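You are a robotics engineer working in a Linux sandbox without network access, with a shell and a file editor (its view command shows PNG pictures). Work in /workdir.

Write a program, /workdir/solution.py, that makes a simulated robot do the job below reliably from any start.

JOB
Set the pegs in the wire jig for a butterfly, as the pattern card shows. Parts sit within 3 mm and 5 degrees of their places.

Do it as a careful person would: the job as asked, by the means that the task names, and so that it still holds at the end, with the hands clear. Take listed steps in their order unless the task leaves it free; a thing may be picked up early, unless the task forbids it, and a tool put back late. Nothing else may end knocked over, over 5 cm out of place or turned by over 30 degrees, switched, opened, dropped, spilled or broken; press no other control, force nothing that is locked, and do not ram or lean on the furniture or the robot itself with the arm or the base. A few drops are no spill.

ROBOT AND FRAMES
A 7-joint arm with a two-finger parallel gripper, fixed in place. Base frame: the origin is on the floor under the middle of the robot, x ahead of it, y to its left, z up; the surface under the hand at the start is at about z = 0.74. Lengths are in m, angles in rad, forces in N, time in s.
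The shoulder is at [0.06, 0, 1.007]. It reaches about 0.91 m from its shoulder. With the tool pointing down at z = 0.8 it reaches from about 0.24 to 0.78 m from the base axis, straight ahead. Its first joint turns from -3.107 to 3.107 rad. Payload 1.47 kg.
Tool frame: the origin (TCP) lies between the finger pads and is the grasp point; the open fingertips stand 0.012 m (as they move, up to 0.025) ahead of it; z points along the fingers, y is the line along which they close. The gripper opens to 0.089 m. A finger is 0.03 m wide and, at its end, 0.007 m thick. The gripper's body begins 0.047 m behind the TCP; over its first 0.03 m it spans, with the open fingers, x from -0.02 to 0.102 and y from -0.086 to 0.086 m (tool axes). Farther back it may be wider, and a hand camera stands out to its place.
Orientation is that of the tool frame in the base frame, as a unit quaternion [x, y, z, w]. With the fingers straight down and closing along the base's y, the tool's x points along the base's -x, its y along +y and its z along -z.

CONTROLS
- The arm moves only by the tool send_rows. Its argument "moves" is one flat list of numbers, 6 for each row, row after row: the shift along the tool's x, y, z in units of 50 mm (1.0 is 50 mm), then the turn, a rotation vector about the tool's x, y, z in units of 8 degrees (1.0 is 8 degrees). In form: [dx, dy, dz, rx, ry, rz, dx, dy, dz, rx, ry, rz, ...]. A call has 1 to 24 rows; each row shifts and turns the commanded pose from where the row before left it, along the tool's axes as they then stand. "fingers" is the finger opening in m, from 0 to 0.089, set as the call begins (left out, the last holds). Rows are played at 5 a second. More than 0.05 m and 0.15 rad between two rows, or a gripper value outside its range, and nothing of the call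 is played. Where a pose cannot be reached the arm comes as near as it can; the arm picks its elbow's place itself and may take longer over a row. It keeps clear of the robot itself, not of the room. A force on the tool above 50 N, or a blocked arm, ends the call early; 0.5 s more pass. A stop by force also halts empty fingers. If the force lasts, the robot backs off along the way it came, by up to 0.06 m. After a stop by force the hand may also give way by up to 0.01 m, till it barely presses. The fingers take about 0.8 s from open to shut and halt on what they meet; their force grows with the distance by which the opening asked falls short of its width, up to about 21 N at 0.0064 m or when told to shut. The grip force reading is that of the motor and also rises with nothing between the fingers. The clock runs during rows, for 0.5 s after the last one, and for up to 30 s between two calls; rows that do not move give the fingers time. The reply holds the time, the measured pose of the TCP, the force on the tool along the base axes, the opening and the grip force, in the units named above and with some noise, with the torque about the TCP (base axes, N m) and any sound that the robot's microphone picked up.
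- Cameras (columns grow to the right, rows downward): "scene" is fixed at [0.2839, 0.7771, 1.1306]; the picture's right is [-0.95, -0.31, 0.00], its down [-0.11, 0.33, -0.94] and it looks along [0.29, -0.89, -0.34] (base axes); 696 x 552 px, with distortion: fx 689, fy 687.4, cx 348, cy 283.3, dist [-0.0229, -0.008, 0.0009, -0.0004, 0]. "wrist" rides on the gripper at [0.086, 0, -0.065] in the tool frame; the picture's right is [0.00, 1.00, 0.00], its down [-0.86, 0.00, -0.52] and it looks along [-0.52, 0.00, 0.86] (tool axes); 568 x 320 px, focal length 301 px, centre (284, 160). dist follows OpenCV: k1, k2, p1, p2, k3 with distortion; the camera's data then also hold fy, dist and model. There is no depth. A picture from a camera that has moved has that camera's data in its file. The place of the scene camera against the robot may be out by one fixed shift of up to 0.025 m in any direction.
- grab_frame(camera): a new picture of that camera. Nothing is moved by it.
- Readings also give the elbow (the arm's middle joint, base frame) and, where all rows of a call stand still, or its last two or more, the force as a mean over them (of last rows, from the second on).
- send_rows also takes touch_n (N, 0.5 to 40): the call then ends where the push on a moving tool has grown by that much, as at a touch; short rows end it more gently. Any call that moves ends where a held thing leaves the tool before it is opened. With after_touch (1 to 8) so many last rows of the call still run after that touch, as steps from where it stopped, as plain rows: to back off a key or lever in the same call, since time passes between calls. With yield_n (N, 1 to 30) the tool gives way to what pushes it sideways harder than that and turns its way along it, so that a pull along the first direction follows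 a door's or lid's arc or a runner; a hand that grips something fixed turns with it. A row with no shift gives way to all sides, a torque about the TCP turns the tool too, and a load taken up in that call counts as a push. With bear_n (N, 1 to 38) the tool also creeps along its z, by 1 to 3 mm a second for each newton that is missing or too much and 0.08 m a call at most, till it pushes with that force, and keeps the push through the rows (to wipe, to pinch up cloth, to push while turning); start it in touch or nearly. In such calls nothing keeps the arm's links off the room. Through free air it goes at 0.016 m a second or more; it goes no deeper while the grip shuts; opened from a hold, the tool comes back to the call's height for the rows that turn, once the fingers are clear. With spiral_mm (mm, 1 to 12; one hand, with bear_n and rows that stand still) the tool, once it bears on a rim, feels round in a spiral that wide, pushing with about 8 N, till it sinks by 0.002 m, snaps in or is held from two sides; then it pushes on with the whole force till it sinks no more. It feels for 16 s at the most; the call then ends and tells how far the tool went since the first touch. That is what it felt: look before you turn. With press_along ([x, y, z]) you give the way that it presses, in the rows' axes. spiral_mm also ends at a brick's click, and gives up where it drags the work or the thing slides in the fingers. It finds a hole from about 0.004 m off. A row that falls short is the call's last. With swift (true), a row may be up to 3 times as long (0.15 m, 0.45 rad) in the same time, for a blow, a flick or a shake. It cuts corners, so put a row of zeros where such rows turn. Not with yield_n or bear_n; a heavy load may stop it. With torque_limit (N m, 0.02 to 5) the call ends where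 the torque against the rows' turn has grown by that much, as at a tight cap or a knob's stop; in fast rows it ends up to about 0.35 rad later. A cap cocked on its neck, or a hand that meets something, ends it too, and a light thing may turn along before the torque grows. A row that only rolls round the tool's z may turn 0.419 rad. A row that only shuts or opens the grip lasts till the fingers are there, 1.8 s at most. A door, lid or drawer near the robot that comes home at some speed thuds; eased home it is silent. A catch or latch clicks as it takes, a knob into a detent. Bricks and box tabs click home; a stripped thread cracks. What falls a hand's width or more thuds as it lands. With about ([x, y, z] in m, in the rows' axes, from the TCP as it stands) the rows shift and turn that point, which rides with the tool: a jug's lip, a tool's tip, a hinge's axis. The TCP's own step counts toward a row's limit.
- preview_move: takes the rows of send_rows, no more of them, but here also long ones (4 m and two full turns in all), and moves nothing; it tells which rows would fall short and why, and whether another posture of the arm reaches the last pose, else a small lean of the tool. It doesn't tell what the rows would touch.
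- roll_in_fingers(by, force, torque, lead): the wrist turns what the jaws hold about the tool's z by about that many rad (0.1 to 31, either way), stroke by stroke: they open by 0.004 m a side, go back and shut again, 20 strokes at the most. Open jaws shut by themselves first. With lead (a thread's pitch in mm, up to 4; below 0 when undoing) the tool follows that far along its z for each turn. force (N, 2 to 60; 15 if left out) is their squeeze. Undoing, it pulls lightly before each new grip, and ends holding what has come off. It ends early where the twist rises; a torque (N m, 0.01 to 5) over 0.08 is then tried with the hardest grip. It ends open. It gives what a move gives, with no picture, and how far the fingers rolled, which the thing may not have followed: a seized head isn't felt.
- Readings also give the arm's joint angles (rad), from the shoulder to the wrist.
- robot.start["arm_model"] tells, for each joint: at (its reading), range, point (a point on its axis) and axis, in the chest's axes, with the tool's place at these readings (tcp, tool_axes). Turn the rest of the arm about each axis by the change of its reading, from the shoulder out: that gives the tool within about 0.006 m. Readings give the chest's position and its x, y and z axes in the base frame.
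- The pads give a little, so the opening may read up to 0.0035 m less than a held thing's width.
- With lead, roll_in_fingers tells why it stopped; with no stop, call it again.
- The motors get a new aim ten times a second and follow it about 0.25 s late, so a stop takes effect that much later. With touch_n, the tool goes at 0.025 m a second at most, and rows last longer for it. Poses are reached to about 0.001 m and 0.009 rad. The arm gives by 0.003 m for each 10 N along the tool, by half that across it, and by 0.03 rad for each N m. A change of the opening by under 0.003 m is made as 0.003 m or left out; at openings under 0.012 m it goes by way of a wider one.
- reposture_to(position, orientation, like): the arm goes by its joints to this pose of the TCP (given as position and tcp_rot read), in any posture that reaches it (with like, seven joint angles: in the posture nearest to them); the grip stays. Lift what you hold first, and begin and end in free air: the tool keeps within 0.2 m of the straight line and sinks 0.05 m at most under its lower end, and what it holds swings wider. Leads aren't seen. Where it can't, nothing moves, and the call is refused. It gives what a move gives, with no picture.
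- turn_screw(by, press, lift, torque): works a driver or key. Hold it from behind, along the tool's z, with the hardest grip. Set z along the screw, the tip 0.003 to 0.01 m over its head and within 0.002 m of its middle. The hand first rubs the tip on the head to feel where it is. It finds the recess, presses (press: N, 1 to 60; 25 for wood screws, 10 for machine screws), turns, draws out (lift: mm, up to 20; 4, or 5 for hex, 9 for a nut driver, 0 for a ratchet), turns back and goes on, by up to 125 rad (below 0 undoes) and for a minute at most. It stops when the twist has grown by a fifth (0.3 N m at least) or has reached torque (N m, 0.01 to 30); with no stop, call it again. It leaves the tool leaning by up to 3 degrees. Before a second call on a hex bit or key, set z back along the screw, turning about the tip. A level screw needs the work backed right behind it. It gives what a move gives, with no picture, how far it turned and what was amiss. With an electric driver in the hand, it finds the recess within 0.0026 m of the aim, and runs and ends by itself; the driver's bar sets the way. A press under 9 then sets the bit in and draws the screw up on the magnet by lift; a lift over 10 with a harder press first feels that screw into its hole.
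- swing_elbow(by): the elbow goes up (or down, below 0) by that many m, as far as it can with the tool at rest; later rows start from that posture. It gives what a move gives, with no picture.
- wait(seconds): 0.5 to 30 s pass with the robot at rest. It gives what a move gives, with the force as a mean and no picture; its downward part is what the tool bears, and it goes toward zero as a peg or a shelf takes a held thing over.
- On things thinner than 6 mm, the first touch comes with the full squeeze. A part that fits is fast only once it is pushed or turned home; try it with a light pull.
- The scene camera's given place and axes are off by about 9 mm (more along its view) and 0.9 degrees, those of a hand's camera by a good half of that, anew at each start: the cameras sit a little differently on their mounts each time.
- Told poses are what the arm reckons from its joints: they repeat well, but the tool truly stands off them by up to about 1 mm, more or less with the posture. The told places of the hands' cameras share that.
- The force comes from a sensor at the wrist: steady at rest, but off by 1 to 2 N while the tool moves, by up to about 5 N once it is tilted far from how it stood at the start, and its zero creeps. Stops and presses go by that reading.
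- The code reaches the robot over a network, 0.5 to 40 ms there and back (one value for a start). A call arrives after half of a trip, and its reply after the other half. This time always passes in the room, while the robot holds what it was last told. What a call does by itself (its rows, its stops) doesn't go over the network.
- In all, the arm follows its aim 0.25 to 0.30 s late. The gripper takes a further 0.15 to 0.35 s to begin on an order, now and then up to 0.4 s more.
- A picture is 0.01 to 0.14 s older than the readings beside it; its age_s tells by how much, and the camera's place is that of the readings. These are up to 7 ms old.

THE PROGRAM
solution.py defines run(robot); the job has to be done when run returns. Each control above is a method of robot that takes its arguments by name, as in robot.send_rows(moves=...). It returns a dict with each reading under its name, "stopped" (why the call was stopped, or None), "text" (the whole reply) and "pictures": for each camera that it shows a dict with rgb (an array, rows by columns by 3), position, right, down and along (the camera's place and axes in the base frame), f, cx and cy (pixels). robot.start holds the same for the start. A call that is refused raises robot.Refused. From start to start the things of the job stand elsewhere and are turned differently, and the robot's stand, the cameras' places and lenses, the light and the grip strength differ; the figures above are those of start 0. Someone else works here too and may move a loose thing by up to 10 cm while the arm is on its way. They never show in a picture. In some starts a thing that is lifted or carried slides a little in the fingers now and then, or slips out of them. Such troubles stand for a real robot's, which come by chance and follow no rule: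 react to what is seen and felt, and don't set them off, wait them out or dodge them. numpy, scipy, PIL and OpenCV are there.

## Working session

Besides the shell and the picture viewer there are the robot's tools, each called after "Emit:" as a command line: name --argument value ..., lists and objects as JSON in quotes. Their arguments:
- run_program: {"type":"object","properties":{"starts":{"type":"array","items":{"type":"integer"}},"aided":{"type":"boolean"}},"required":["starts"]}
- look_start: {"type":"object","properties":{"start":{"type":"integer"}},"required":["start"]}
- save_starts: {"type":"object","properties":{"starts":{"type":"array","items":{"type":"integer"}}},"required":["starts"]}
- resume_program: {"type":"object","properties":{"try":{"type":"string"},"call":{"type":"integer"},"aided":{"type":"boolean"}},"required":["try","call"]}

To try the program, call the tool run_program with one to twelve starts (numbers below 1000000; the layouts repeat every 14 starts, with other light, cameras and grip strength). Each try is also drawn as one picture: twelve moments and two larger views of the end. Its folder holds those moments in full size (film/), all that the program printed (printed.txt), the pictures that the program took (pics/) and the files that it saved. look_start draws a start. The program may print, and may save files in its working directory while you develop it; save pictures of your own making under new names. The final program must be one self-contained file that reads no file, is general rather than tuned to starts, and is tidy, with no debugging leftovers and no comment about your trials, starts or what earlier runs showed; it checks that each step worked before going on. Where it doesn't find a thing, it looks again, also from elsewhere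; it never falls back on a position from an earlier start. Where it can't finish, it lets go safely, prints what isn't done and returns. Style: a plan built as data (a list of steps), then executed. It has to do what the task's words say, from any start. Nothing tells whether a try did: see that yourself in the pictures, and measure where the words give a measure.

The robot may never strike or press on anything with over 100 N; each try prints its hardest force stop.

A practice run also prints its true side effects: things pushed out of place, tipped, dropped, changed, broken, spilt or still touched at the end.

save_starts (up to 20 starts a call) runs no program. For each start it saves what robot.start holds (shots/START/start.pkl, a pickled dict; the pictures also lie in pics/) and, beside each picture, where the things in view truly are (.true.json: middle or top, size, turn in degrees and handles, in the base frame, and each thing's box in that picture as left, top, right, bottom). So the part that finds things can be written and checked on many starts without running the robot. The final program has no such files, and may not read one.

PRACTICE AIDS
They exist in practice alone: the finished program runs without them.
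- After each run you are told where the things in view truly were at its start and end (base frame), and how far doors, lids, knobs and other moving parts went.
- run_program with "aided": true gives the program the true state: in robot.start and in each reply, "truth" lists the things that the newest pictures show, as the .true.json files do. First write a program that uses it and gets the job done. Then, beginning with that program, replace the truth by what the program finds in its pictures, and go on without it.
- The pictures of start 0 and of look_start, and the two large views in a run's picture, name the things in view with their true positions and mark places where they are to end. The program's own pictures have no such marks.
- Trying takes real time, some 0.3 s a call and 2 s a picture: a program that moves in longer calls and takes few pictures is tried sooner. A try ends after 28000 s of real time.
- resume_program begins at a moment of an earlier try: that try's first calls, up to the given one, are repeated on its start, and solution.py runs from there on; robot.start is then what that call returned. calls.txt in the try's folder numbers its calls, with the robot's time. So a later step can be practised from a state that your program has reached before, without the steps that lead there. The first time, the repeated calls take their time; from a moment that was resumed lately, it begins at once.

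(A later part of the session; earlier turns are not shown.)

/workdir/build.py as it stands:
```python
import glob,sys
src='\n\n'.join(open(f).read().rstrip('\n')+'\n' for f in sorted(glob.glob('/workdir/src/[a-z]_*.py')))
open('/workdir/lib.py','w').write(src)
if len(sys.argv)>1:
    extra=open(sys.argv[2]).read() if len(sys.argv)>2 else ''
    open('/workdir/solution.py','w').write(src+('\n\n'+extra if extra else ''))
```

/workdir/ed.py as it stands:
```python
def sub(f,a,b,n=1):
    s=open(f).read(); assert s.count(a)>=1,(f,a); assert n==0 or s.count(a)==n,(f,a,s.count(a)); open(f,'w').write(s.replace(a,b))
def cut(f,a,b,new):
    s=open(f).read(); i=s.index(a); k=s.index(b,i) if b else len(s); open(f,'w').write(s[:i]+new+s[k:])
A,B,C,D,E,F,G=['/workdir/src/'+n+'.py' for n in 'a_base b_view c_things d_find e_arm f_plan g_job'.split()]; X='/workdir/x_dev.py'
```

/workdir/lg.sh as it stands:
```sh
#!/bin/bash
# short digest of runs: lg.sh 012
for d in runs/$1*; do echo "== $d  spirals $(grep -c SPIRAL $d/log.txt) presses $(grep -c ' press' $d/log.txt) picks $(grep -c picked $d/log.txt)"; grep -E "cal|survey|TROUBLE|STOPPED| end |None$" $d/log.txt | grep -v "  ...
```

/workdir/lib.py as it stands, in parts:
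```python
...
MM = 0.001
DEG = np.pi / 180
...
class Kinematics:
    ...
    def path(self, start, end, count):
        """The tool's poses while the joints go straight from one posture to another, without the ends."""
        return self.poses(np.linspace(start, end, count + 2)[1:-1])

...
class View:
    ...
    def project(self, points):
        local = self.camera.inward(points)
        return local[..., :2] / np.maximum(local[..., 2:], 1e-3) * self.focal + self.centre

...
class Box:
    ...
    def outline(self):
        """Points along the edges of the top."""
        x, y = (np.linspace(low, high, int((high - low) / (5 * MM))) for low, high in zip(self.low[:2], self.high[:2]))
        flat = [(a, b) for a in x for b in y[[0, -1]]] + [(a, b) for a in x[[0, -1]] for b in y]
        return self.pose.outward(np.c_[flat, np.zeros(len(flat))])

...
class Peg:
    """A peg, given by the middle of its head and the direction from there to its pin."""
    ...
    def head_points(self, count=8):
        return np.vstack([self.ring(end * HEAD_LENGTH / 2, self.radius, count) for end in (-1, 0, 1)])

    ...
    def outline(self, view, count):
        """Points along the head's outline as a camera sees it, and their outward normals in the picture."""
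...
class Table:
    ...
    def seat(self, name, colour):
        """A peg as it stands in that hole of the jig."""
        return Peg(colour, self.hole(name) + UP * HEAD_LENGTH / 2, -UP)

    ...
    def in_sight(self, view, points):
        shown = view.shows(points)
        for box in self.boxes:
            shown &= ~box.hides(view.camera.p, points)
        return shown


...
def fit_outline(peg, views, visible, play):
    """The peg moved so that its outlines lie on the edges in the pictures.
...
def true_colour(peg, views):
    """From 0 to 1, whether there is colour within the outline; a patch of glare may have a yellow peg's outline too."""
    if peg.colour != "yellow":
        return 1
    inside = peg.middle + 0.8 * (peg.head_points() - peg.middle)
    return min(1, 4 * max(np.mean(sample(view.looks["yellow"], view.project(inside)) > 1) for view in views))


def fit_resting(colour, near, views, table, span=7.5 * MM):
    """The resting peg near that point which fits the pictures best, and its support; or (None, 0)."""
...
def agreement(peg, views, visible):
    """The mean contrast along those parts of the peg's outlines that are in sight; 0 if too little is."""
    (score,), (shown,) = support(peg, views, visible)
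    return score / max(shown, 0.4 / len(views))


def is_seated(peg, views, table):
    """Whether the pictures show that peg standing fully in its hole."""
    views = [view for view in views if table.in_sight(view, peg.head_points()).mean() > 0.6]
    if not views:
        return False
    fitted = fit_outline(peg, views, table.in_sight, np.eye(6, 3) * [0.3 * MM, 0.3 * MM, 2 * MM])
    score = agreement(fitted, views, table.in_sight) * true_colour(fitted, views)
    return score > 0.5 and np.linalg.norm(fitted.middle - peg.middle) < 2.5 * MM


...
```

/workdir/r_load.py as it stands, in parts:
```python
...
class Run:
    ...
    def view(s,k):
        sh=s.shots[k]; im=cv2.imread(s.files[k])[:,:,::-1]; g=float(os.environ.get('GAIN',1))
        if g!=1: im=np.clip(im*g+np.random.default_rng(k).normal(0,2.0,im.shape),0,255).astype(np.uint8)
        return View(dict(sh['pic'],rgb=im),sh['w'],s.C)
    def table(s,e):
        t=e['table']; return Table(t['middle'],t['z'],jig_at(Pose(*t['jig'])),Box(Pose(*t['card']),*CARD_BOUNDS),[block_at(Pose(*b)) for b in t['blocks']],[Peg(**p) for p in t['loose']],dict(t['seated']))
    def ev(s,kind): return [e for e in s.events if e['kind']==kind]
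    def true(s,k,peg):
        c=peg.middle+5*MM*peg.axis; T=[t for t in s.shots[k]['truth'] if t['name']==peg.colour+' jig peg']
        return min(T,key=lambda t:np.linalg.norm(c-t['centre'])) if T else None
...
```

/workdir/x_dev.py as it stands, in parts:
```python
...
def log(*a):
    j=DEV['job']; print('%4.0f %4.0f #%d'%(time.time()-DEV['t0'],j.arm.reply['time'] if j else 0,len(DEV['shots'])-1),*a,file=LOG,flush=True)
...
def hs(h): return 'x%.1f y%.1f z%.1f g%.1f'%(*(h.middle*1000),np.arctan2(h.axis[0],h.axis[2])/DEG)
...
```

Emit:
run_program --starts '[178,179,180,181,182,183,184,185,186,187,188,189]' --aided true

```text
start 178: the program ran to its end; ended at 836 s after 596 calls; force stops 0; side effects: none; picture: runs/038_start178/film.png
truly, at the start (base frame, m): wire jig middle [0.608, 0.13, 0.748], turned -90.0 degrees; yellow jig peg middle [0.616, 0.39, 0.763], turned -90.0 degrees; yellow jig peg middle [0.512, -0.17, 0.754], turned 17.0 degrees; blue jig peg middle [0.661, -0.018, 0.755], turned 112.0 degrees; blue jig peg middle [0.597, 0.508, 0.755], turned -10.0 degrees; red jig peg middle [0.513, 0.372, 0.755], turned 3.0 degrees; red jig peg middle [0.664, -0.133, 0.755], turned 6.0 degrees; red jig peg middle [0.512, 0.441, 0.755], turned -65.0 degrees; red jig peg middle [0.574, -0.003, 0.748], turned 123.0 degrees; black jig peg middle [0.639, 0.271, 0.755], turned -43.0 degrees; black jig peg middle [0.512, -0.227, 0.755], turned 23.0 degrees; black jig peg middle [0.511, 0.501, 0.755], turned 111.0 degrees; black jig peg middle [0.662, -0.243, 0.755], turned -109.0 degrees; black jig peg middle [0.637, 0.509, 0.755], turned -19.0 degrees; black jig peg middle [0.526, -0.033, 0.755], turned -41.0 degrees; pale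 peg block middle [0.588, 0.39, 0.749], turned -90.0 degrees
truly, at the end (base frame, m): wire jig middle [0.608, 0.13, 0.748], turned -90.0 degrees; yellow jig peg middle [0.63, 0.196, 0.761], turned -138.0 degrees; yellow jig peg middle [0.63, 0.064, 0.761], turned -3.0 degrees; blue jig peg middle [0.564, 0.086, 0.761], turned 138.0 degrees; blue jig peg middle [0.564, 0.174, 0.761], turned 16.0 degrees; red jig peg middle [0.586, 0.218, 0.761], turned -26.0 degrees; red jig peg middle [0.586, 0.042, 0.761], turned 35.0 degrees; red jig peg middle [0.542, 0.13, 0.761], turned -50.0 degrees; red jig peg middle [0.63, 0.13, 0.761], turned -154.0 degrees; black jig peg middle [0.608, 0.152, 0.761], turned -43.0 degrees; black jig peg middle [0.674, 0.042, 0.761], turned 83.0 degrees; black jig peg middle [0.674, 0.108, 0.761], turned 46.0 degrees; black jig peg middle [0.674, 0.152, 0.761], turned -65.0 degrees; black jig peg middle [0.608, 0.108, 0.761], turned -168.0 degrees; black jig peg middle [0.674, 0.218, 0.761], turned 57.0 degrees; pattern card middle [0.85, 0.139, 0.873], turned -84.0 degrees
All pegs stand in the jig as the card shows.

start 179: the program ran to its end; ended at 1036 s after 746 calls; force stops 0; side effects: none; picture: runs/038_start179/film.png
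truly, at the start (base frame, m): wire jig middle [0.597, 0.157, 0.748], turned -8.0 degrees; yellow jig peg middle [0.704, 0.349, 0.755], turned 40.0 degrees; yellow jig peg middle [0.587, -0.242, 0.755], turned -104.0 degrees; blue jig peg middle [0.713, -0.124, 0.755], turned 162.0 degrees; blue jig peg middle [0.528, 0.297, 0.755], turned 4.0 degrees; red jig peg middle [0.628, 0.511, 0.748], turned 179.0 degrees; red jig peg middle [0.564, -0.134, 0.755], turned -178.0 degrees; red jig peg middle [0.662, 0.51, 0.755], turned 72.0 degrees; red jig peg middle [0.666, -0.13, 0.763], turned -90.0 degrees; black jig peg middle [0.562, 0.471, 0.755], turned -87.0 degrees; black jig peg middle [0.582, -0.012, 0.755], turned -66.0 degrees; black jig peg middle [0.567, 0.41, 0.755], turned 12.0 degrees; black jig peg middle [0.715, -0.026, 0.745], turned 107.0 degrees; black jig peg middle [0.564, 0.377, 0.755], turned -100.0 degrees; black jig peg middle [0.568, -0.058, 0.745], turned -89.0 degrees; dark peg block middle [0.638, -0.13, 0.749], turned -90.0 degrees
truly, at the end (base frame, m): wire jig middle [0.597, 0.157, 0.748], turned -8.0 degrees; yellow jig peg middle [0.666, 0.17, 0.761], turned 33.0 degrees; yellow jig peg middle [0.535, 0.188, 0.761], turned 2.0 degrees; blue jig peg middle [0.547, 0.12, 0.761], turned -105.0 degrees; blue jig peg middle [0.635, 0.108, 0.761], turned -124.0 degrees; red jig peg middle [0.681, 0.123, 0.761], turned 9.0 degrees; red jig peg middle [0.506, 0.148, 0.761], turned -171.0 degrees; red jig peg middle [0.6, 0.179, 0.761], turned 71.0 degrees; red jig peg middle [0.588, 0.092, 0.761], turned -55.0 degrees; black jig peg middle [0.584, 0.226, 0.761], turned -75.0 degrees; black jig peg middle [0.575, 0.16, 0.761], turned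 -41.0 degrees; black jig peg middle [0.628, 0.219, 0.761], turned -20.0 degrees; black jig peg middle [0.693, 0.21, 0.761], turned 126.0 degrees; black jig peg middle [0.619, 0.154, 0.761], turned -109.0 degrees; black jig peg middle [0.519, 0.235, 0.761], turned 123.0 degrees; pale peg block middle [0.638, 0.39, 0.749], turned -90.0 degrees
Looking again: the yellow peg isn't seen to stand in H5.
All pegs stand in the jig as the card shows.

start 180: the program ran to its end; ended at 849 s after 629 calls; force stops 0; side effects: none; picture: runs/038_start180/film.png
truly, at the start (base frame, m): wire jig middle [0.658, 0.08, 0.748], turned -90.0 degrees; yellow jig peg middle [0.666, 0.34, 0.763], turned -90.0 degrees; yellow jig peg middle [0.544, -0.149, 0.758], turned -85.0 degrees; blue jig peg middle [0.666, -0.24, 0.763], turned -90.0 degrees; blue jig peg middle [0.686, 0.497, 0.755], turned 51.0 degrees; red jig peg middle [0.562, 0.351, 0.755], turned 139.0 degrees; red jig peg middle [0.714, -0.279, 0.755], turned -128.0 degrees; red jig peg middle [0.694, 0.221, 0.755], turned 76.0 degrees; red jig peg middle [0.572, -0.264, 0.755], turned 1.0 degrees; black jig peg middle [0.568, 0.279, 0.755], turned -159.0 degrees; black jig peg middle [0.563, -0.074, 0.755], turned -151.0 degrees; black jig peg middle [0.61, 0.455, 0.755], turned -153.0 degrees; black jig peg middle [0.57, -0.227, 0.755], turned 33.0 degrees; black jig peg middle [0.653, 0.223, 0.755], turned 176.0 degrees; black jig peg middle [0.639, -0.304, 0.745], turned -2.0 degrees; pale peg block middle [0.638, 0.34, 0.749], turned -90.0 degrees
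truly, at the end (base frame, m): wire jig middle [0.658, 0.08, 0.748], turned -90.0 degrees; yellow jig peg middle [0.68, 0.147, 0.761], turned -113.0 degrees; yellow jig peg middle [0.68, 0.014, 0.761], turned 169.0 degrees; blue jig peg middle [0.614, 0.124, 0.761], turned -14.0 degrees; blue jig peg middle [0.614, 0.036, 0.761], turned -111.0 degrees; red jig peg middle [0.592, 0.081, 0.761], turned 122.0 degrees; red jig peg middle [0.636, 0.169, 0.761], turned -123.0 degrees; red jig peg middle [0.68, 0.08, 0.761], turned 87.0 degrees; red jig peg middle [0.636, -0.007, 0.761], turned 35.0 degrees; black jig peg middle [0.724, 0.102, 0.761], turned 145.0 degrees; black jig peg middle [0.658, 0.059, 0.761], turned -112.0 degrees; black jig peg middle [0.724, 0.058, 0.761], turned 177.0 degrees; black jig peg middle [0.724, 0.169, 0.761], turned 47.0 degrees; black jig peg middle [0.658, 0.102, 0.761], turned 159.0 degrees; black jig peg middle [0.724, -0.008, 0.761], turned 135.0 degrees; pattern card middle [0.895, 0.085, 0.873], turned -83.0 degrees
All pegs stand in the jig as the card shows.

start 181: the program ran to its end; ended at 786 s after 560 calls; force stops 0; side effects: none; picture: runs/038_start181/film.png
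truly, at the start (base frame, m): wire jig middle [0.708, -0.02, 0.748], turned -90.0 degrees; yellow jig peg middle [0.748, 0.361, 0.755], turned -92.0 degrees; yellow jig peg middle [0.716, -0.22, 0.763], turned -90.0 degrees; blue jig peg middle [0.6, -0.315, 0.752], turned 92.0 degrees; blue jig peg middle [0.764, 0.233, 0.755], turned -113.0 degrees; red jig peg middle [0.614, 0.282, 0.755], turned -177.0 degrees; red jig peg middle [0.661, -0.169, 0.755], turned -8.0 degrees; red jig peg middle [0.695, 0.126, 0.755], turned -121.0 degrees; red jig peg middle [0.716, -0.28, 0.763], turned -90.0 degrees; black jig peg middle [0.657, 0.128, 0.755], turned 168.0 degrees; black jig peg middle [0.616, -0.235, 0.755], turned -64.0 degrees; black jig peg middle [0.612, 0.124, 0.755], turned -172.0 degrees; black jig peg middle [0.666, -0.4, 0.755], turned 4.0 degrees; black jig peg middle [0.678, 0.357, 0.755], turned 1.0 degrees; black jig peg middle [0.701, -0.158, 0.755], turned 84.0 degrees; pale peg block middle [0.688, 0.24, 0.749], turned -90.0 degrees
truly, at the end (base frame, m): wire jig middle [0.708, -0.02, 0.748], turned -90.0 degrees; yellow jig peg middle [0.73, -0.086, 0.761], turned -150.0 degrees; yellow jig peg middle [0.73, 0.046, 0.761], turned -59.0 degrees; blue jig peg middle [0.664, -0.063, 0.761], turned -117.0 degrees; blue jig peg middle [0.664, 0.024, 0.761], turned -151.0 degrees; red jig peg middle [0.686, -0.108, 0.761], turned 177.0 degrees; red jig peg middle [0.73, -0.02, 0.761], turned -102.0 degrees; red jig peg middle [0.642, -0.019, 0.761], turned -151.0 degrees; red jig peg middle [0.686, 0.068, 0.761], turned -30.0 degrees; black jig peg middle [0.774, 0.069, 0.761], turned -123.0 degrees; black jig peg middle [0.774, -0.042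, 0.761], turned -63.0 degrees; black jig peg middle [0.708, 0.002, 0.761], turned 162.0 degrees; black jig peg middle [0.774, 0.003, 0.761], turned 62.0 degrees; black jig peg middle [0.774, -0.108, 0.761], turned -71.0 degrees; black jig peg middle [0.708, -0.042, 0.761], turned 95.0 degrees; pattern card middle [0.962, 0.09, 0.873], turned -89.0 degrees
All pegs stand in the jig as the card shows.

start 182: the program ran to its end; ended at 1439 s after 1019 calls; force stops 0; side effects: none; picture: runs/038_start182/film.png
truly, at the start (base frame, m): wire jig middle [0.575, 0.012, 0.748], turned -172.0 degrees; yellow jig peg middle [0.654, 0.235, 0.755], turned -58.0 degrees; yellow jig peg middle [0.613, -0.392, 0.755], turned 173.0 degrees; blue jig peg middle [0.625, -0.158, 0.755], turned -51.0 degrees; blue jig peg middle [0.545, 0.357, 0.755], turned -50.0 degrees; red jig peg middle [0.649, 0.35, 0.755], turned 117.0 degrees; red jig peg middle [0.663, -0.276, 0.755], turned 52.0 degrees; red jig peg middle [0.616, 0.18, 0.763], turned -90.0 degrees; red jig peg middle [0.518, -0.274, 0.748], turned 87.0 degrees; black jig peg middle [0.513, 0.313, 0.755], turned 140.0 degrees; black jig peg middle [0.518, -0.241, 0.755], turned -126.0 degrees; black jig peg middle [0.518, 0.223, 0.745], turned 93.0 degrees; black jig peg middle [0.518, -0.354, 0.745], turned 89.0 degrees; black jig peg middle [0.661, 0.174, 0.755], turned 23.0 degrees; black jig peg middle [0.518, -0.311, 0.755], turned -21.0 degrees; pale peg block middle [0.588, 0.24, 0.749], turned -90.0 degrees
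truly, at the end (base frame, m): wire jig middle [0.575, 0.012, 0.748], turned -172.0 degrees; yellow jig peg middle [0.513, -0.019, 0.761], turned -82.0 degrees; yellow jig peg middle [0.643, 0.0, 0.761], turned -163.0 degrees; blue jig peg middle [0.525, 0.05, 0.761], turned -28.0 degrees; blue jig peg middle [0.612, 0.062, 0.761], turned -130.0 degrees; red jig peg middle [0.566, 0.078, 0.761], turned 106.0 degrees; red jig peg middle [0.659, 0.047, 0.761], turned 89.0 degrees; red jig peg middle [0.578, -0.009, 0.761], turned -115.0 degrees; red jig peg middle [0.484, 0.022, 0.761], turned -154.0 degrees; black jig peg middle [0.553, 0.009, 0.761], turned 74.0 degrees; black jig peg middle [0.497, -0.065, 0.761], turned -95.0 degrees; black jig peg middle [0.671, -0.041, 0.761], turned -147.0 degrees; black jig peg middle [0.562, -0.056, 0.761], turned 148.0 degrees; black jig peg middle [0.606, -0.05, 0.761], turned -1.0 degrees; black jig peg middle [0.597, 0.016, 0.761], turned -113.0 degrees; pale peg block middle [0.587, 0.24, 0.749], turned -90.0 degrees
Looking again: the black peg has moved.
Looking again: the blue peg has moved.
All pegs stand in the jig as the card shows.

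start 183: the program ran to its end; ended at 901 s after 631 calls; force stops 0; side effects: none; picture: runs/038_start183/film.png
truly, at the start (base frame, m): wire jig middle [0.616, 0.05, 0.748], turned -4.0 degrees; yellow jig peg middle [0.719, 0.248, 0.754], turned -16.0 degrees; yellow jig peg middle [0.694, -0.112, 0.754], turned 102.0 degrees; blue jig peg middle [0.666, -0.29, 0.763], turned -90.0 degrees; blue jig peg middle [0.642, 0.403, 0.755], turned 12.0 degrees; red jig peg middle [0.693, 0.412, 0.755], turned 108.0 degrees; red jig peg middle [0.713, -0.289, 0.755], turned -153.0 degrees; red jig peg middle [0.566, 0.364, 0.755], turned 20.0 degrees; red jig peg middle [0.568, -0.219, 0.755], turned -55.0 degrees; black jig peg middle [0.567, 0.261, 0.745], turned -102.0 degrees; black jig peg middle [0.608, -0.155, 0.763], turned -90.0 degrees; black jig peg middle [0.585, 0.169, 0.745], turned -176.0 degrees; black jig peg middle [0.71, -0.328, 0.755], turned 55.0 degrees; black jig peg middle [0.712, 0.36, 0.755], turned -25.0 degrees; black jig peg middle [0.563, -0.128, 0.755], turned -131.0 degrees; dark peg block middle [0.638, -0.23, 0.749], turned -90.0 degrees
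truly, at the end (base frame, m): wire jig middle [0.616, 0.051, 0.748], turned -5.0 degrees; yellow jig peg middle [0.552, 0.078, 0.761], turned 28.0 degrees; yellow jig peg middle [0.683, 0.067, 0.761], turned 85.0 degrees; blue jig peg middle [0.656, 0.003, 0.761], turned -51.0 degrees; blue jig peg middle [0.568, 0.01, 0.761], turned -21.0 degrees; red jig peg middle [0.618, 0.073, 0.761], turned 139.0 degrees; red jig peg middle [0.526, 0.036, 0.761], turned -90.0 degrees; red jig peg middle [0.701, 0.022, 0.761], turned 21.0 degrees; red jig peg middle [0.61, -0.015, 0.761], turned -21.0 degrees; black jig peg middle [0.709, 0.109, 0.761], turned 129.0 degrees; black jig peg middle [0.638, 0.049, 0.761], turned -62.0 degrees; black jig peg middle [0.594, 0.052, 0.761], turned 163.0 degrees; black jig peg middle [0.533, 0.124, 0.761], turned 134.0 degrees; black jig peg middle [0.599, 0.118, 0.761], turned -83.0 degrees; black jig peg middle [0.643, 0.115, 0.761], turned -86.0 degrees; pale peg block middle [0.638, 0.29, 0.749], turned -90.0 degrees
All pegs stand in the jig as the card shows.

start 184: the program ran to its end; ended at 1402 s after 988 calls; force stops 0; side effects: none; picture: runs/038_start184/film.png
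truly, at the start (base frame, m): wire jig middle [0.708, 0.03, 0.748], turned -90.0 degrees; yellow jig peg middle [0.612, 0.312, 0.755], turned -160.0 degrees; yellow jig peg middle [0.615, -0.275, 0.754], turned -129.0 degrees; blue jig peg middle [0.615, -0.174, 0.755], turned 86.0 degrees; blue jig peg middle [0.617, 0.364, 0.755], turned -81.0 degrees; red jig peg middle [0.636, 0.168, 0.755], turned 14.0 degrees; red jig peg middle [0.62, -0.34, 0.755], turned -122.0 degrees; red jig peg middle [0.774, 0.248, 0.748], turned -88.0 degrees; red jig peg middle [0.762, -0.235, 0.755], turned -108.0 degrees; black jig peg middle [0.62, 0.222, 0.755], turned 102.0 degrees; black jig peg middle [0.656, -0.347, 0.755], turned 128.0 degrees; black jig peg middle [0.675, 0.178, 0.755], turned 44.0 degrees; black jig peg middle [0.759, -0.143, 0.755], turned -121.0 degrees; black jig peg middle [0.624, 0.266, 0.755], turned -146.0 degrees; black jig peg middle [0.647, -0.111, 0.755], turned 57.0 degrees; pale peg block middle [0.696, 0.3, 0.749], turned -89.0 degrees
truly, at the end (base frame, m): wire jig middle [0.708, 0.03, 0.748], turned -90.0 degrees; yellow jig peg middle [0.73, 0.097, 0.761], turned -155.0 degrees; yellow jig peg middle [0.73, -0.035, 0.761], turned -3.0 degrees; blue jig peg middle [0.664, 0.074, 0.761], turned 120.0 degrees; blue jig peg middle [0.664, -0.014, 0.761], turned -140.0 degrees; red jig peg middle [0.73, 0.03, 0.761], turned 22.0 degrees; red jig peg middle [0.642, 0.031, 0.761], turned 95.0 degrees; red jig peg middle [0.686, -0.058, 0.761], turned -163.0 degrees; red jig peg middle [0.686, 0.118, 0.761], turned -114.0 degrees; black jig peg middle [0.774, 0.118, 0.761], turned -9.0 degrees; black jig peg middle [0.774, 0.052, 0.761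], turned 101.0 degrees; black jig peg middle [0.774, 0.008, 0.761], turned 3.0 degrees; black jig peg middle [0.708, 0.009, 0.761], turned -158.0 degrees; black jig peg middle [0.774, -0.057, 0.761], turned -152.0 degrees; black jig peg middle [0.708, 0.052, 0.761], turned 91.0 degrees; pattern card middle [0.952, 0.045, 0.873], turned -96.0 degrees
Looking again: the arm was stopped on its way (the held thing left the tool; the commanded pose is now the measured one).
Looking again: the arm was stopped on its way (the held thing left the tool; the commanded pose is now the measured one).
Looking again: the arm was stopped on its way (the held thing left the tool; the commanded pose is now the measured one).
All pegs stand in the jig as the card shows.

start 185: the program ran to its end; ended at 950 s after 689 calls; force stops 0; side effects: none; picture: runs/038_start185/film.png
truly, at the start (base frame, m): wire jig middle [0.608, 0.03, 0.748], turned -90.0 degrees; yellow jig peg middle [0.522, 0.27, 0.755], turned 99.0 degrees; yellow jig peg middle [0.673, -0.17, 0.755], turned -122.0 degrees; blue jig peg middle [0.512, -0.249, 0.755], turned -169.0 degrees; blue jig peg middle [0.641, 0.175, 0.755], turned -167.0 degrees; red jig peg middle [0.558, 0.365, 0.763], turned -90.0 degrees; red jig peg middle [0.671, -0.245, 0.748], turned 76.0 degrees; red jig peg middle [0.521, 0.214, 0.755], turned 88.0 degrees; red jig peg middle [0.628, -0.243, 0.763], turned -95.0 degrees; black jig peg middle [0.664, 0.302, 0.755], turned 41.0 degrees; black jig peg middle [0.512, -0.16, 0.755], turned -67.0 degrees; black jig peg middle [0.678, 0.227, 0.745], turned -88.0 degrees; black jig peg middle [0.665, -0.297, 0.745], turned -89.0 degrees; black jig peg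 middle [0.513, 0.331, 0.755], turned 79.0 degrees; black jig peg middle [0.534, -0.12, 0.755], turned -81.0 degrees; dark peg block middle [0.6, -0.24, 0.749], turned -95.0 degrees
truly, at the end (base frame, m): wire jig middle [0.608, 0.03, 0.748], turned -90.0 degrees; yellow jig peg middle [0.63, -0.036, 0.761], turned 57.0 degrees; yellow jig peg middle [0.63, 0.096, 0.761], turned -96.0 degrees; blue jig peg middle [0.564, 0.074, 0.761], turned -89.0 degrees; blue jig peg middle [0.564, -0.014, 0.761], turned -167.0 degrees; red jig peg middle [0.542, 0.03, 0.761], turned -151.0 degrees; red jig peg middle [0.586, -0.058, 0.761], turned 40.0 degrees; red jig peg middle [0.586, 0.118, 0.761], turned 68.0 degrees; red jig peg middle [0.63, 0.03, 0.761], turned -49.0 degrees; black jig peg middle [0.674, 0.053, 0.761], turned 13.0 degrees; black jig peg middle [0.608, 0.008, 0.761], turned -48.0 degrees; black jig peg middle [0.674, 0.119, 0.761], turned -26.0 degrees; black jig peg middle [0.674, -0.058, 0.761], turned -84.0 degrees; black jig peg middle [0.608, 0.052, 0.761], turned 23.0 degrees; black jig peg middle [0.674, 0.009, 0.761], turned -98.0 degrees; pattern card middle [0.852, 0.105, 0.873], turned -96.0 degrees
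All pegs stand in the jig as the card shows.

start 186: the program ran to its end; ended at 879 s after 628 calls; force stops 0; side effects: none; picture: runs/038_start186/film.png
truly, at the start (base frame, m): wire jig middle [0.608, 0.03, 0.748], turned -90.0 degrees; yellow jig peg middle [0.616, 0.29, 0.763], turned -90.0 degrees; yellow jig peg middle [0.663, -0.128, 0.755], turned 103.0 degrees; blue jig peg middle [0.664, -0.23, 0.755], turned -178.0 degrees; blue jig peg middle [0.581, 0.411, 0.755], turned -78.0 degrees; red jig peg middle [0.656, 0.199, 0.755], turned -6.0 degrees; red jig peg middle [0.518, -0.317, 0.755], turned 119.0 degrees; red jig peg middle [0.658, 0.336, 0.748], turned -84.0 degrees; red jig peg middle [0.66, -0.349, 0.755], turned -70.0 degrees; black jig peg middle [0.539, 0.404, 0.755], turned 72.0 degrees; black jig peg middle [0.516, -0.134, 0.745], turned -101.0 degrees; black jig peg middle [0.569, 0.171, 0.755], turned -87.0 degrees; black jig peg middle [0.516, -0.203, 0.755], turned 51.0 degrees; black jig peg middle [0.523, 0.226, 0.755], turned 165.0 degrees; black jig peg middle [0.512, -0.261, 0.755], turned -178.0 degrees; dark peg block middle [0.588, -0.23, 0.749], turned -90.0 degrees
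truly, at the end (base frame, m): wire jig middle [0.608, 0.03, 0.748], turned -90.0 degrees; yellow jig peg middle [0.63, 0.096, 0.761], turned -113.0 degrees; yellow jig peg middle [0.63, -0.035, 0.761], turned 81.0 degrees; blue jig peg middle [0.564, -0.013, 0.761], turned -156.0 degrees; blue jig peg middle [0.564, 0.074, 0.761], turned -154.0 degrees; red jig peg middle [0.542, 0.031, 0.761], turned -37.0 degrees; red jig peg middle [0.586, 0.118, 0.761], turned 106.0 degrees; red jig peg middle [0.586, -0.058, 0.761], turned -144.0 degrees; red jig peg middle [0.63, 0.031, 0.761], turned -14.0 degrees; black jig peg middle [0.608, 0.008, 0.761], turned -5.0 degrees; black jig peg middle [0.674, -0.058, 0.761], turned 135.0 degrees; black jig peg middle [0.608, 0.052, 0.761], turned -104.0 degrees; black jig peg middle [0.674, 0.009, 0.761], turned 49.0 degrees; black jig peg middle [0.674, 0.119, 0.761], turned 172.0 degrees; black jig peg middle [0.674, 0.052, 0.761], turned -112.0 degrees; pattern card middle [0.834, 0.056, 0.873], turned -90.0 degrees
All pegs stand in the jig as the card shows.

start 187: the program ran to its end; ended at 1418 s after 997 calls; force stops 0; side effects: none; picture: runs/038_start187/film.png
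truly, at the start (base frame, m): wire jig middle [0.558, 0.04, 0.748], turned 180.0 degrees; yellow jig peg middle [0.603, 0.178, 0.755], turned -130.0 degrees; yellow jig peg middle [0.658, -0.159, 0.754], turned 154.0 degrees; blue jig peg middle [0.694, -0.292, 0.755], turned -10.0 degrees; blue jig peg middle [0.604, 0.419, 0.752], turned 5.0 degrees; red jig peg middle [0.503, 0.326, 0.748], turned -98.0 degrees; red jig peg middle [0.568, -0.348, 0.755], turned -161.0 degrees; red jig peg middle [0.513, 0.199, 0.748], turned -89.0 degrees; red jig peg middle [0.513, -0.165, 0.755], turned 108.0 degrees; black jig peg middle [0.664, 0.322, 0.755], turned 56.0 degrees; black jig peg middle [0.568, -0.119, 0.755], turned 101.0 degrees; black jig peg middle [0.665, 0.278, 0.755], turned -135.0 degrees; black jig peg middle [0.518, -0.223, 0.745], turned 88.0 degrees; black jig peg middle [0.515, 0.269, 0.755], turned 97.0 degrees; black jig peg middle [0.614, -0.109, 0.755], turned 173.0 degrees; dark peg block middle [0.588, -0.23, 0.749], turned -90.0 degrees
truly, at the end (base frame, m): wire jig middle [0.558, 0.04, 0.748], turned 180.0 degrees; yellow jig peg middle [0.492, 0.018, 0.761], turned -137.0 degrees; yellow jig peg middle [0.624, 0.018, 0.761], turned 127.0 degrees; blue jig peg middle [0.514, 0.085, 0.761], turned 138.0 degrees; blue jig peg middle [0.602, 0.084, 0.761], turned -93.0 degrees; red jig peg middle [0.558, 0.106, 0.761], turned 70.0 degrees; red jig peg middle [0.47, 0.062, 0.761], turned -37.0 degrees; red jig peg middle [0.646, 0.062, 0.761], turned -34.0 degrees; red jig peg middle [0.558, 0.019, 0.761], turned -168.0 degrees; black jig peg middle [0.58, -0.026, 0.761], turned 41.0 degrees; black jig peg middle [0.58, 0.04, 0.761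], turned 117.0 degrees; black jig peg middle [0.536, -0.025, 0.761], turned -150.0 degrees; black jig peg middle [0.646, -0.026, 0.761], turned 18.0 degrees; black jig peg middle [0.47, -0.026, 0.761], turned 9.0 degrees; black jig peg middle [0.536, 0.041, 0.761], turned 171.0 degrees; pale peg block middle [0.588, 0.29, 0.749], turned -90.0 degrees
Looking again: the black peg isn't rightly between the fingers.
Looking again: the red peg has moved.
All pegs stand in the jig as the card shows.

start 188: the program ran to its end; ended at 1128 s after 809 calls; force stops 0; side effects: none; picture: runs/038_start188/film.png
truly, at the start (base frame, m): wire jig middle [0.658, -0.02, 0.748], turned -90.0 degrees; yellow jig peg middle [0.666, 0.24, 0.763], turned -90.0 degrees; yellow jig peg middle [0.567, -0.389, 0.755], turned -169.0 degrees; blue jig peg middle [0.566, -0.283, 0.755], turned -36.0 degrees; blue jig peg middle [0.712, 0.2, 0.755], turned -73.0 degrees; red jig peg middle [0.638, 0.125, 0.748], turned 173.0 degrees; red jig peg middle [0.693, -0.158, 0.755], turned 30.0 degrees; red jig peg middle [0.713, 0.29, 0.755], turned 44.0 degrees; red jig peg middle [0.567, -0.228, 0.748], turned 92.0 degrees; black jig peg middle [0.565, 0.227, 0.755], turned 166.0 degrees; black jig peg middle [0.708, -0.229, 0.745], turned -87.0 degrees; black jig peg middle [0.69, 0.355, 0.745], turned -2.0 degrees; black jig peg middle [0.568, -0.324, 0.755], turned 75.0 degrees; black jig peg middle [0.714, 0.337, 0.755], turned 167.0 degrees; black jig peg middle [0.578, -0.162, 0.755], turned -84.0 degrees
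truly, at the end (base frame, m): wire jig middle [0.575, -0.017, 0.748], turned -87.0 degrees; yellow jig peg middle [0.594, 0.05, 0.761], turned -125.0 degrees; yellow jig peg middle [0.6, -0.082, 0.761], turned -119.0 degrees; blue jig peg middle [0.533, -0.063, 0.761], turned -5.0 degrees; blue jig peg middle [0.529, 0.025, 0.761], turned -95.0 degrees; red jig peg middle [0.597, -0.016, 0.761], turned 173.0 degrees; red jig peg middle [0.557, -0.106, 0.761], turned -101.0 degrees; red jig peg middle [0.509, -0.02, 0.761], turned -25.0 degrees; red jig peg middle [0.549, 0.07, 0.761], turned -162.0 degrees; black jig peg middle [0.576, -0.039, 0.761], turned -165.0 degrees; black jig peg middle [0.637, 0.074, 0.761], turned -152.0 degrees; black jig peg middle [0.645, -0.102, 0.761], turned -71.0 degrees; black jig peg middle [0.64, 0.008, 0.761], turned 126.0 degrees; black jig peg middle [0.642, -0.036, 0.761], turned 113.0 degrees; black jig peg middle [0.574, 0.005, 0.761], turned -55.0 degrees; pale peg block middle [0.637, 0.241, 0.749], turned -90.0 degrees
Looking again: the jig has moved.
All pegs stand in the jig as the card shows.

start 189: the program ran to its end; ended at 1264 s after 885 calls; force stops 0; side effects: none; picture: runs/038_start189/film.png
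truly, at the start (base frame, m): wire jig middle [0.658, -0.02, 0.748], turned -90.0 degrees; yellow jig peg middle [0.666, 0.24, 0.763], turned -90.0 degrees; yellow jig peg middle [0.707, -0.178, 0.754], turned 83.0 degrees; blue jig peg middle [0.666, -0.34, 0.763], turned -90.0 degrees; blue jig peg middle [0.758, 0.32, 0.755], turned -5.0 degrees; red jig peg middle [0.608, 0.315, 0.763], turned -90.0 degrees; red jig peg middle [0.711, -0.401, 0.755], turned -99.0 degrees; red jig peg middle [0.562, 0.215, 0.755], turned -70.0 degrees; red jig peg middle [0.715, -0.311, 0.755], turned 171.0 degrees; black jig peg middle [0.605, 0.36, 0.745], turned 172.0 degrees; black jig peg middle [0.564, -0.284, 0.755], turned 13.0 degrees; black jig peg middle [0.576, 0.337, 0.755], turned -5.0 degrees; black jig peg middle [0.563, -0.235, 0.755], turned 141.0 degrees; black jig peg middle [0.709, 0.269, 0.755], turned -4.0 degrees; black jig peg middle [0.712, -0.254, 0.755], turned -170.0 degrees; dark peg block middle [0.638, -0.28, 0.749], turned -90.0 degrees
truly, at the end (base frame, m): wire jig middle [0.658, -0.02, 0.748], turned -90.0 degrees; yellow jig peg middle [0.68, 0.046, 0.761], turned -91.0 degrees; yellow jig peg middle [0.68, -0.085, 0.761], turned 64.0 degrees; blue jig peg middle [0.614, 0.024, 0.761], turned -21.0 degrees; blue jig peg middle [0.614, -0.064, 0.761], turned 19.0 degrees; red jig peg middle [0.636, 0.068, 0.761], turned -131.0 degrees; red jig peg middle [0.592, -0.02, 0.761], turned -116.0 degrees; red jig peg middle [0.68, -0.019, 0.761], turned -116.0 degrees; red jig peg middle [0.636, -0.108, 0.761], turned -146.0 degrees; black jig peg middle [0.724, -0.108, 0.761], turned 86.0 degrees; black jig peg middle [0.658, -0.041,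 0.761], turned 57.0 degrees; black jig peg middle [0.724, 0.002, 0.761], turned -72.0 degrees; black jig peg middle [0.724, -0.042, 0.761], turned 135.0 degrees; black jig peg middle [0.724, 0.068, 0.761], turned -17.0 degrees; black jig peg middle [0.658, 0.002, 0.761], turned -156.0 degrees; pale peg block middle [0.637, 0.24, 0.749], turned -90.0 degrees
Looking again: the arm was stopped on its way (the held thing left the tool; the commanded pose is now the measured one).
All pegs stand in the jig as the card shows.
```

```bash
cd /workdir; ./lg.sh 038 130 | grep -vE "survey seated 14|end 14 refused|survey seated 0 blocks 2 loose 14|#10 cal|^==" ; python3 t_kn.py 038 | cut -c1-100; for d in runs/038*; do echo -n "${d: -3}:$(grep -c picked $d/log.txt) "; done
```

```text
 545  574 #75 TROUBLE the yellow peg isn't seen to stand in H5
 627  652 #89 survey seated 10 blocks 2 loose 4 blu179 red90 bla89 bla90
 220  165 #27 TROUBLE the black peg has moved
 694  532 #75 TROUBLE the blue peg has moved
 892  716 #105 survey seated 3 blocks 2 loose 11 yel36 yel34 blu0 blu89 red89 red0 bla0 bla90 bla90 bla0 bla0
 590  625 #72   SPIRAL [-2.2 -0.9 -6. ] None
 300  253 #37 TROUBLE the arm was stopped on its way (the held thing left the tool; the commanded pose is now the measured one)
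 381  330 #51 survey seated 2 blocks 2 loose 12 yel0 yel28 blu0 blu0 red89 red0 red0 bla0 bla0 bla0 bla0 bla0
 471  462 #64 TROUBLE the arm was stopped on its way (the held thing left the tool; the commanded pose is now the measured one)
 583  552 #78 survey seated 4 blocks 2 loose 10 yel28 yel0 blu0 blu0 red89 red89 red0 bla0 bla0 bla0
 889  989 #125 TROUBLE the arm was stopped on its way (the held thing left the tool; the commanded pose is now the measured one)
1008 1144 #155 survey seated 12 blocks 2 loose 2 red90 yel90
 323  264 #33   SPIRAL [-1.  -0.2 -4.7] None
 255  190 #27   STOPPED stopped in row 3: the held thing left the tool; the commanded pose is now the measured one
 255  190 #27 TROUBLE the black peg isn't rightly between the fingers
 744  479 #65 TROUBLE the red peg has moved
 947  663 #95 survey seated 1 blocks 2 loose 13 yel37 yel30 blu90 blu179 red89 red0 red89 red90 bla0 bla90 bla0 bla0 bla0
 226  181 #30 TROUBLE the jig has moved
 487  539 #67 TROUBLE the arm was stopped on its way (the held thing left the tool; the commanded pose is now the measured one)
 599  633 #81 survey seated 8 blocks 2 loose 6 yel32 blu179 red89 red0 red0 bla90
1044 1208 #149 survey seated 13 blocks 2 loose 0 
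038_start179 #40-41 red  [0.63 0.51 0.75] t90 -> [12. 78.] t90 look [ 1.33  0.93 -2.06] [-1.26  1.05
038_start182 #74-75 blue [ 0.62 -0.16  0.76] t0 -> [83. 26.] t90 pick [0.2  0.99 1.15] [-0.01  0.85 
038_start184 #37-38 blac [ 0.76 -0.14  0.76] t0 -> [-10.  49.] t0 look [ 0.07  0.71 -0.26] [-0.04  0
038_start184 #27-65 red  [0.64 0.17 0.76] t0 -> [  -4. -115.] t90 look [-0.01  1.01 -1.25] [-0.03  0
038_start184 #125-126 yell [ 0.61 -0.28  0.75] t33 -> [-156.  119.] t90 look [0.07 0.4  2.53] [-0.04
038_start187 #63-64 red  [ 0.57 -0.35  0.76] t0 -> [ 85. -19.] t90 look [-0.17  0.77 -2.3 ] [0.22 0.
038_start188 #30-31 red  [ 0.57 -0.23  0.75] t90 -> [-134.  211.] t90 look [-0.1   0.76 -2.81] [ 0.0
038_start189 #67-68 red  [ 0.68 -0.02  0.76] t0 -> [-45. -44.] t89 look [-0.18  0.96  0.54] [ 0.01  
178:15 179:17 180:17 181:14 182:17 183:16 184:21 185:19 186:16 187:17 188:19 189:17 
```

```bash
cd /workdir && grep -E "#(2[3-9]|[3-5][0-9]) " runs/038_start182/log.txt | cut -c1-170 | head -12; echo; grep -E "#(2[3-9]|[3-6][0-9]) " runs/038_start187/log.txt | cut -c1-170| head -22; echo; grep -E "#(6[5-8]|149|15[0-9]) " runs/038_start189/log.txt | cut -c1-170; cat > t_q.py <<'E'
from r_load import *
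np.set_printoptions(precision=1)
r=Run('038_start189'); e=[e for e in r.ev('survey') if e['shot']==149][0]; T=r.table(e)
PAT={h:c for c,hs in dict(yellow='B5 H5',blue='C2 G2',red='A3 E1 E5 J3',black='A7 D4 D7 F4 F7 J7').items() for h in hs.split()}
h=[h for h in PAT if h not in T.seated][0]; peg=T.seat(h,PAT[h]); ks=[k for k in range(100,150) if r.shots[k]['who'][-3] in('check_jig','<listcomp>') and 'check_jig' in r.shots[k]['who']][-4:]
def show(r,ks,peg,T):
    V=[r.view(k) for k in ks]; V=[v for v in V if T.in_sight(v,peg.head_points()).mean()>.6]
    f=fit_outline(peg,V,T.in_sight,np.eye(6,3)*[.3*MM,.3*MM,2*MM]); print(peg.colour,len(V),(f.middle-peg.middle)*1000,'%.2f'%agreement(f,V,T.in_sight),true_colour(f,V)); ims=[]
    for v in V:
        c=v.project(peg.middle).astype(int); P=np.pad(v.rgb[:,:,::-1].astype(np.uint8),((60,60),(60,60),(0,0))); n=25 if peg.colour!='yellow' else 60
        im=cv2.resize(np.ascontiguousarray(P[c[1]+60-n:c[1]+60+n,c[0]+60-n:c[0]+60+n]),(240,240),interpolation=cv2.INTER_CUBIC)
        for x in (v.project(f.outline(v,30)[0])-c+n+.5)*120/n: cv2.circle(im,tuple(x.astype(int)),1,(0,255,0),-1)
        ims.append(im)
    return ims
print(h,ks); ims=show(r,ks,peg,T)
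r=Run('038_start179'); e=r.ev('trouble')[0]; T=r.table(e); ims+=show(r,[75],T.seat('H5','yellow'),T)
cv2.imwrite('v/a.png',np.hstack(ims))
E
python3 t_q.py
```

```text
 196  126 #24 survey seated 0 blocks 2 loose 14 yel36 yel32 blu0 blu0 red0 red89 red0 red0 bla0 bla90 bla90 bla0 bla0 bla0
 213  158 #26 inspect black [ 517. -241.  759.] t0 moved [ 0.  -0.5  0.1] err [-1.   0.3 -0.7] tilt 0/0 s0.91
 216  158 #26   plan c1.2 x-8.0 y0.0 z21.4 g-15.0 -> black [596.  16. 767.] t0 lean 15>15
 220  165 #27 TROUBLE the black peg has moved
 576  358 #57 survey seated 0 blocks 2 loose 14 yel36 yel33 blu0 blu0 red0 red89 red0 red0 bla90 bla0 bla89 bla0 bla0 bla0
 591  395 #59 inspect red [615. 181. 768.] t0 moved [0.1 0.6 0.5] err [-1.1  1.1 -0. ] tilt 0/0 s0.97
 592  395 #59   plan c0.4 x0.0 y0.0 z22.5 g0.0 -> red [577.  -9. 767.] t0 lean 0>0

 225  135 #24 survey seated 0 blocks 2 loose 14 yel37 yel30 blu89 blu179 red89 red0 red89 red0 bla0 bla0 bla90 bla0 bla0 bla0
 244  175 #26 inspect black [515. 269. 759.] t0 moved [ 0.1 -0.   0.2] err [-0.1  0.4 -0.8] tilt 0/0 s0.87
 247  175 #26   plan c0.7 x4.0 y0.0 z22.4 g0.0 -> black [580.  41. 767.] t0 lean 0>0
 255  190 #27   STOPPED stopped in row 3: the held thing left the tool; the commanded pose is now the measured one
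 255  190 #27 TROUBLE the black peg isn't rightly between the fingers
 695  388 #57 survey seated 0 blocks 2 loose 14 yel36 yel30 blu89 blu179 red89 red0 red89 red0 bla0 bla0 bla90 bla0 bla0 bla0
 710  428 #59 inspect black [ 568. -118.  759.] t0 moved [0.1 0.4 0.2] err [ 0.5  0.7 -0.7] tilt 0/0 s0.87
 712  428 #59   plan c1.3 x-8.0 y0.0 z21.4 g-15.0 -> black [580.  40. 767.] t0 lean 15>15
 718  440 #60   picked x-8.4 y0.0 z21.6 g-15.0 w 0.0106
 720  442 #61   held x-8.4 y0.5 z21.6 g-15.0 s0.86 err [-0.5  0.1 -1. ] tilt 0/0 | before err [-1. -0. -1.] tilt 0/0
 724  449 #61   lowered [0.2 0.1 0.2] [0.5, 0.1, 0.7] True
 727  454 #62   done D4 err [-0.2  0.7 -0.7] tilt 0/0
 738  468 #64 inspect red [ 568. -347.  759.] t0 moved [-0.4  0.1 -0. ] err [-85.1  19.9   6.5] tilt 0/90 s0.49
 740  468 #64   plan c0.8 x4.0 y0.0 z22.5 g0.0 -> red [558.  19. 767.] t0 lean 0>0
 744  479 #65 TROUBLE the red peg has moved

 473  521 #66 inspect red [ 710. -401.  760.] t0 moved [-0.1 -0.3 -0.6] err [-1.   0.3 -0.5] tilt 0/0 s0.98
 478  521 #66   plan c1.0 x-4.0 y0.0 z21.5 g-15.0 -> red [592. -19. 768.] t0 lean 15>15
 485  536 #67   picked x-4.5 y0.0 z22.1 g-15.0 w 0.016
 487  539 #67 TROUBLE the arm was stopped on its way (the held thing left the tool; the commanded pose is now the measured one)
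1044 1208 #149 survey seated 13 blocks 2 loose 0 
1068 1264 #153 survey seated 14 blocks 2 loose 0 
1068 1264 #153 end 14 refused 1
G2 [120, 121, 122, 123]
blue 4 [ 0.1 -0.   0.8] 0.48 1
yellow 1 [ 0.2 -0.  -2.7] 0.99 1
```

View /workdir/v/a.png

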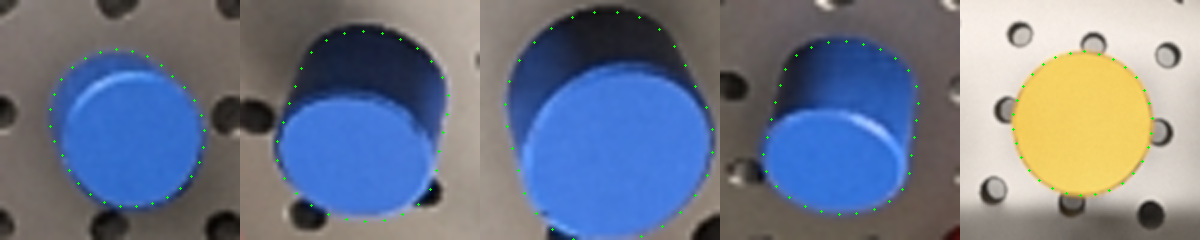

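```bash
cd /workdir && python3 - <<'E'
from ed import *
sub(D,'''    return score > 0.5 and np.linalg.norm(fitted.middle - peg.middle) < 2.5 * MM
''','''    off = fitted.middle - peg.middle
    return score > 0.5 and np.linalg.norm(off[:2]) < 2 * MM and off[2] < 2.5 * MM
''')
E
python3 build.py; cat > t_blue.py <<'E'
from r_load import *
from multiprocessing import Pool
CL=(-.3,-.6,-.9)
def relook(v,C,c):
    r,g,b=cv2.split(np.log(cv2.GaussianBlur(v.rgb,(0,0),.6)+12)-np.float32(C.cast)); v.looks['blue']=-.5*(r+g+b)/3-1.5*np.clip(r-b,c,.6)
def one(d):
    r=Run(d.split('/')[1]); I=[]; S=[]
    for e in r.ev('inspect'):
        p=Peg(**e['peg']); k=e['shot']
        if p.colour!='blue': continue
        T=r.table(e); V=[r.view(k-1),r.view(k)]; t=r.true(k,p); row=[]
        if not t or np.linalg.norm(p.middle-t['centre'])>.02: continue
        for c in CL:
            [relook(v,r.C,c) for v in V]; f,s=fit_resting('blue',p.middle,V,T)
            row.append([s,*((f.middle+5*MM*f.axis-t['centre'])*1000),abs(f.tilt/DEG-t['tilt'])])
        I.append(row)
    e=r.ev('survey')[-1]; T=r.table(e); k=e['shot']
    if len(T.seated)==14:
        V0=[r.view(j) for j in range(k-3,k+1)]
        for h in ('C2','G2','C4','G4'):
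            peg=T.seat(h,'blue'); V=[v for v in V0 if T.in_sight(v,peg.head_points()).mean()>.6]; row=[]
            for c in CL:
                [relook(v,r.C,c) for v in V]; f=fit_outline(peg,V,T.in_sight,np.eye(6,3)*[.3*MM,.3*MM,2*MM]); row.append([agreement(f,V,T.in_sight),(f.middle-peg.middle)[2]*1000,h[1]=='2'])
            S.append(row)
    return I,S
if __name__=='__main__':
    np.set_printoptions(precision=2)
    ds=sorted(d for d in glob.glob('runs/0[1-9]*') if os.path.exists(d+'/data.pkl') and int(d[5:8]) in (26,27,32,35,38))
    with Pool(2) as p: R=p.map(one,ds)
    I=np.array(sum((x[0] for x in R),[])); S=np.array(sum((x[1] for x in R),[])); on=S[:,0,2]>0
    for i,c in enumerate(CL): print(c,len(I),'score',np.percentile(I[:,i,0],[0,5,50]),'rms',np.sqrt((I[:,i,1:4]**2).mean(0)),'max',np.abs(I[:,i,1:4]).max(0),'tilt',I[:,i,4].max().round(),'| seated',np.percentile(S[on,i,0],[0,5,50]),'z',np.percentile(S[on,i,1],[0,50,100]),'empty',S[~on,i,0].max().round(2))
E
time OMP_NUM_THREADS=1 timeout 570 python3 t_blue.py; cat > t_q.py <<'E'
from r_load import *
r=Run('038_start182'); e=r.ev('trouble')[0]; T=r.table(e); peg=min(T.loose,key=lambda p:np.linalg.norm(p.middle-[.517,-.241,.759])); v=r.view(27)
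f=fit_outline(peg,[v],T.in_sight,np.eye(6,3)*[1.5*MM,1.5*MM,.4*MM]); print(agreement(f,[v],T.in_sight),agreement(peg,[v],T.in_sight),(f.middle-peg.middle)*1000)
c=v.project(peg.middle).astype(int); n=35; ims=[]
L=v.looks['black']; 
for P in (v.rgb[:,:,::-1].astype(np.uint8),cv2.cvtColor(np.clip((L-L[c[1],c[0]])*120+200,0,255).astype(np.uint8),cv2.COLOR_GRAY2BGR)):
    im=cv2.resize(np.ascontiguousarray(P[c[1]-n:c[1]+n,c[0]-n:c[0]+n]),(320,320),interpolation=cv2.INTER_CUBIC)
    for x in (v.project(f.outline(v,30)[0])-c+n+.5)*160/n: cv2.circle(im,tuple(x.astype(int)),1,(0,255,0),-1)
    ims.append(im)
cv2.imwrite('v/a.png',np.hstack([v.rgb[:,:,::-1].astype(np.uint8)]+ims))
E
python3 t_q.py
```

```text
-0.3 127 score [0.76 0.86 0.95] rms [0.64 0.75 0.7 ] max [1.91 1.85 2.07] tilt 2.0 | seated [0.5  0.64 0.81] z [-0.4  0.4  1.4] empty 0.11
-0.6 127 score [0.83 0.95 0.98] rms [0.66 0.74 0.71] max [1.85 1.99 1.89] tilt 2.0 | seated [0.83 0.91 0.95] z [-0.37  0.25  1.17] empty 0.11
-0.9 127 score [0.88 0.96 0.98] rms [0.66 0.74 0.75] max [1.84 2.04 1.95] tilt 3.0 | seated [0.91 0.95 0.97] z [-0.54  0.08  0.79] empty 0.11
0.24805811047554016 0.23780150711536407 [ 0.34 -0.25  0.03]
real	0m48.498s
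user	1m31.070s
sys	0m0.659s
```

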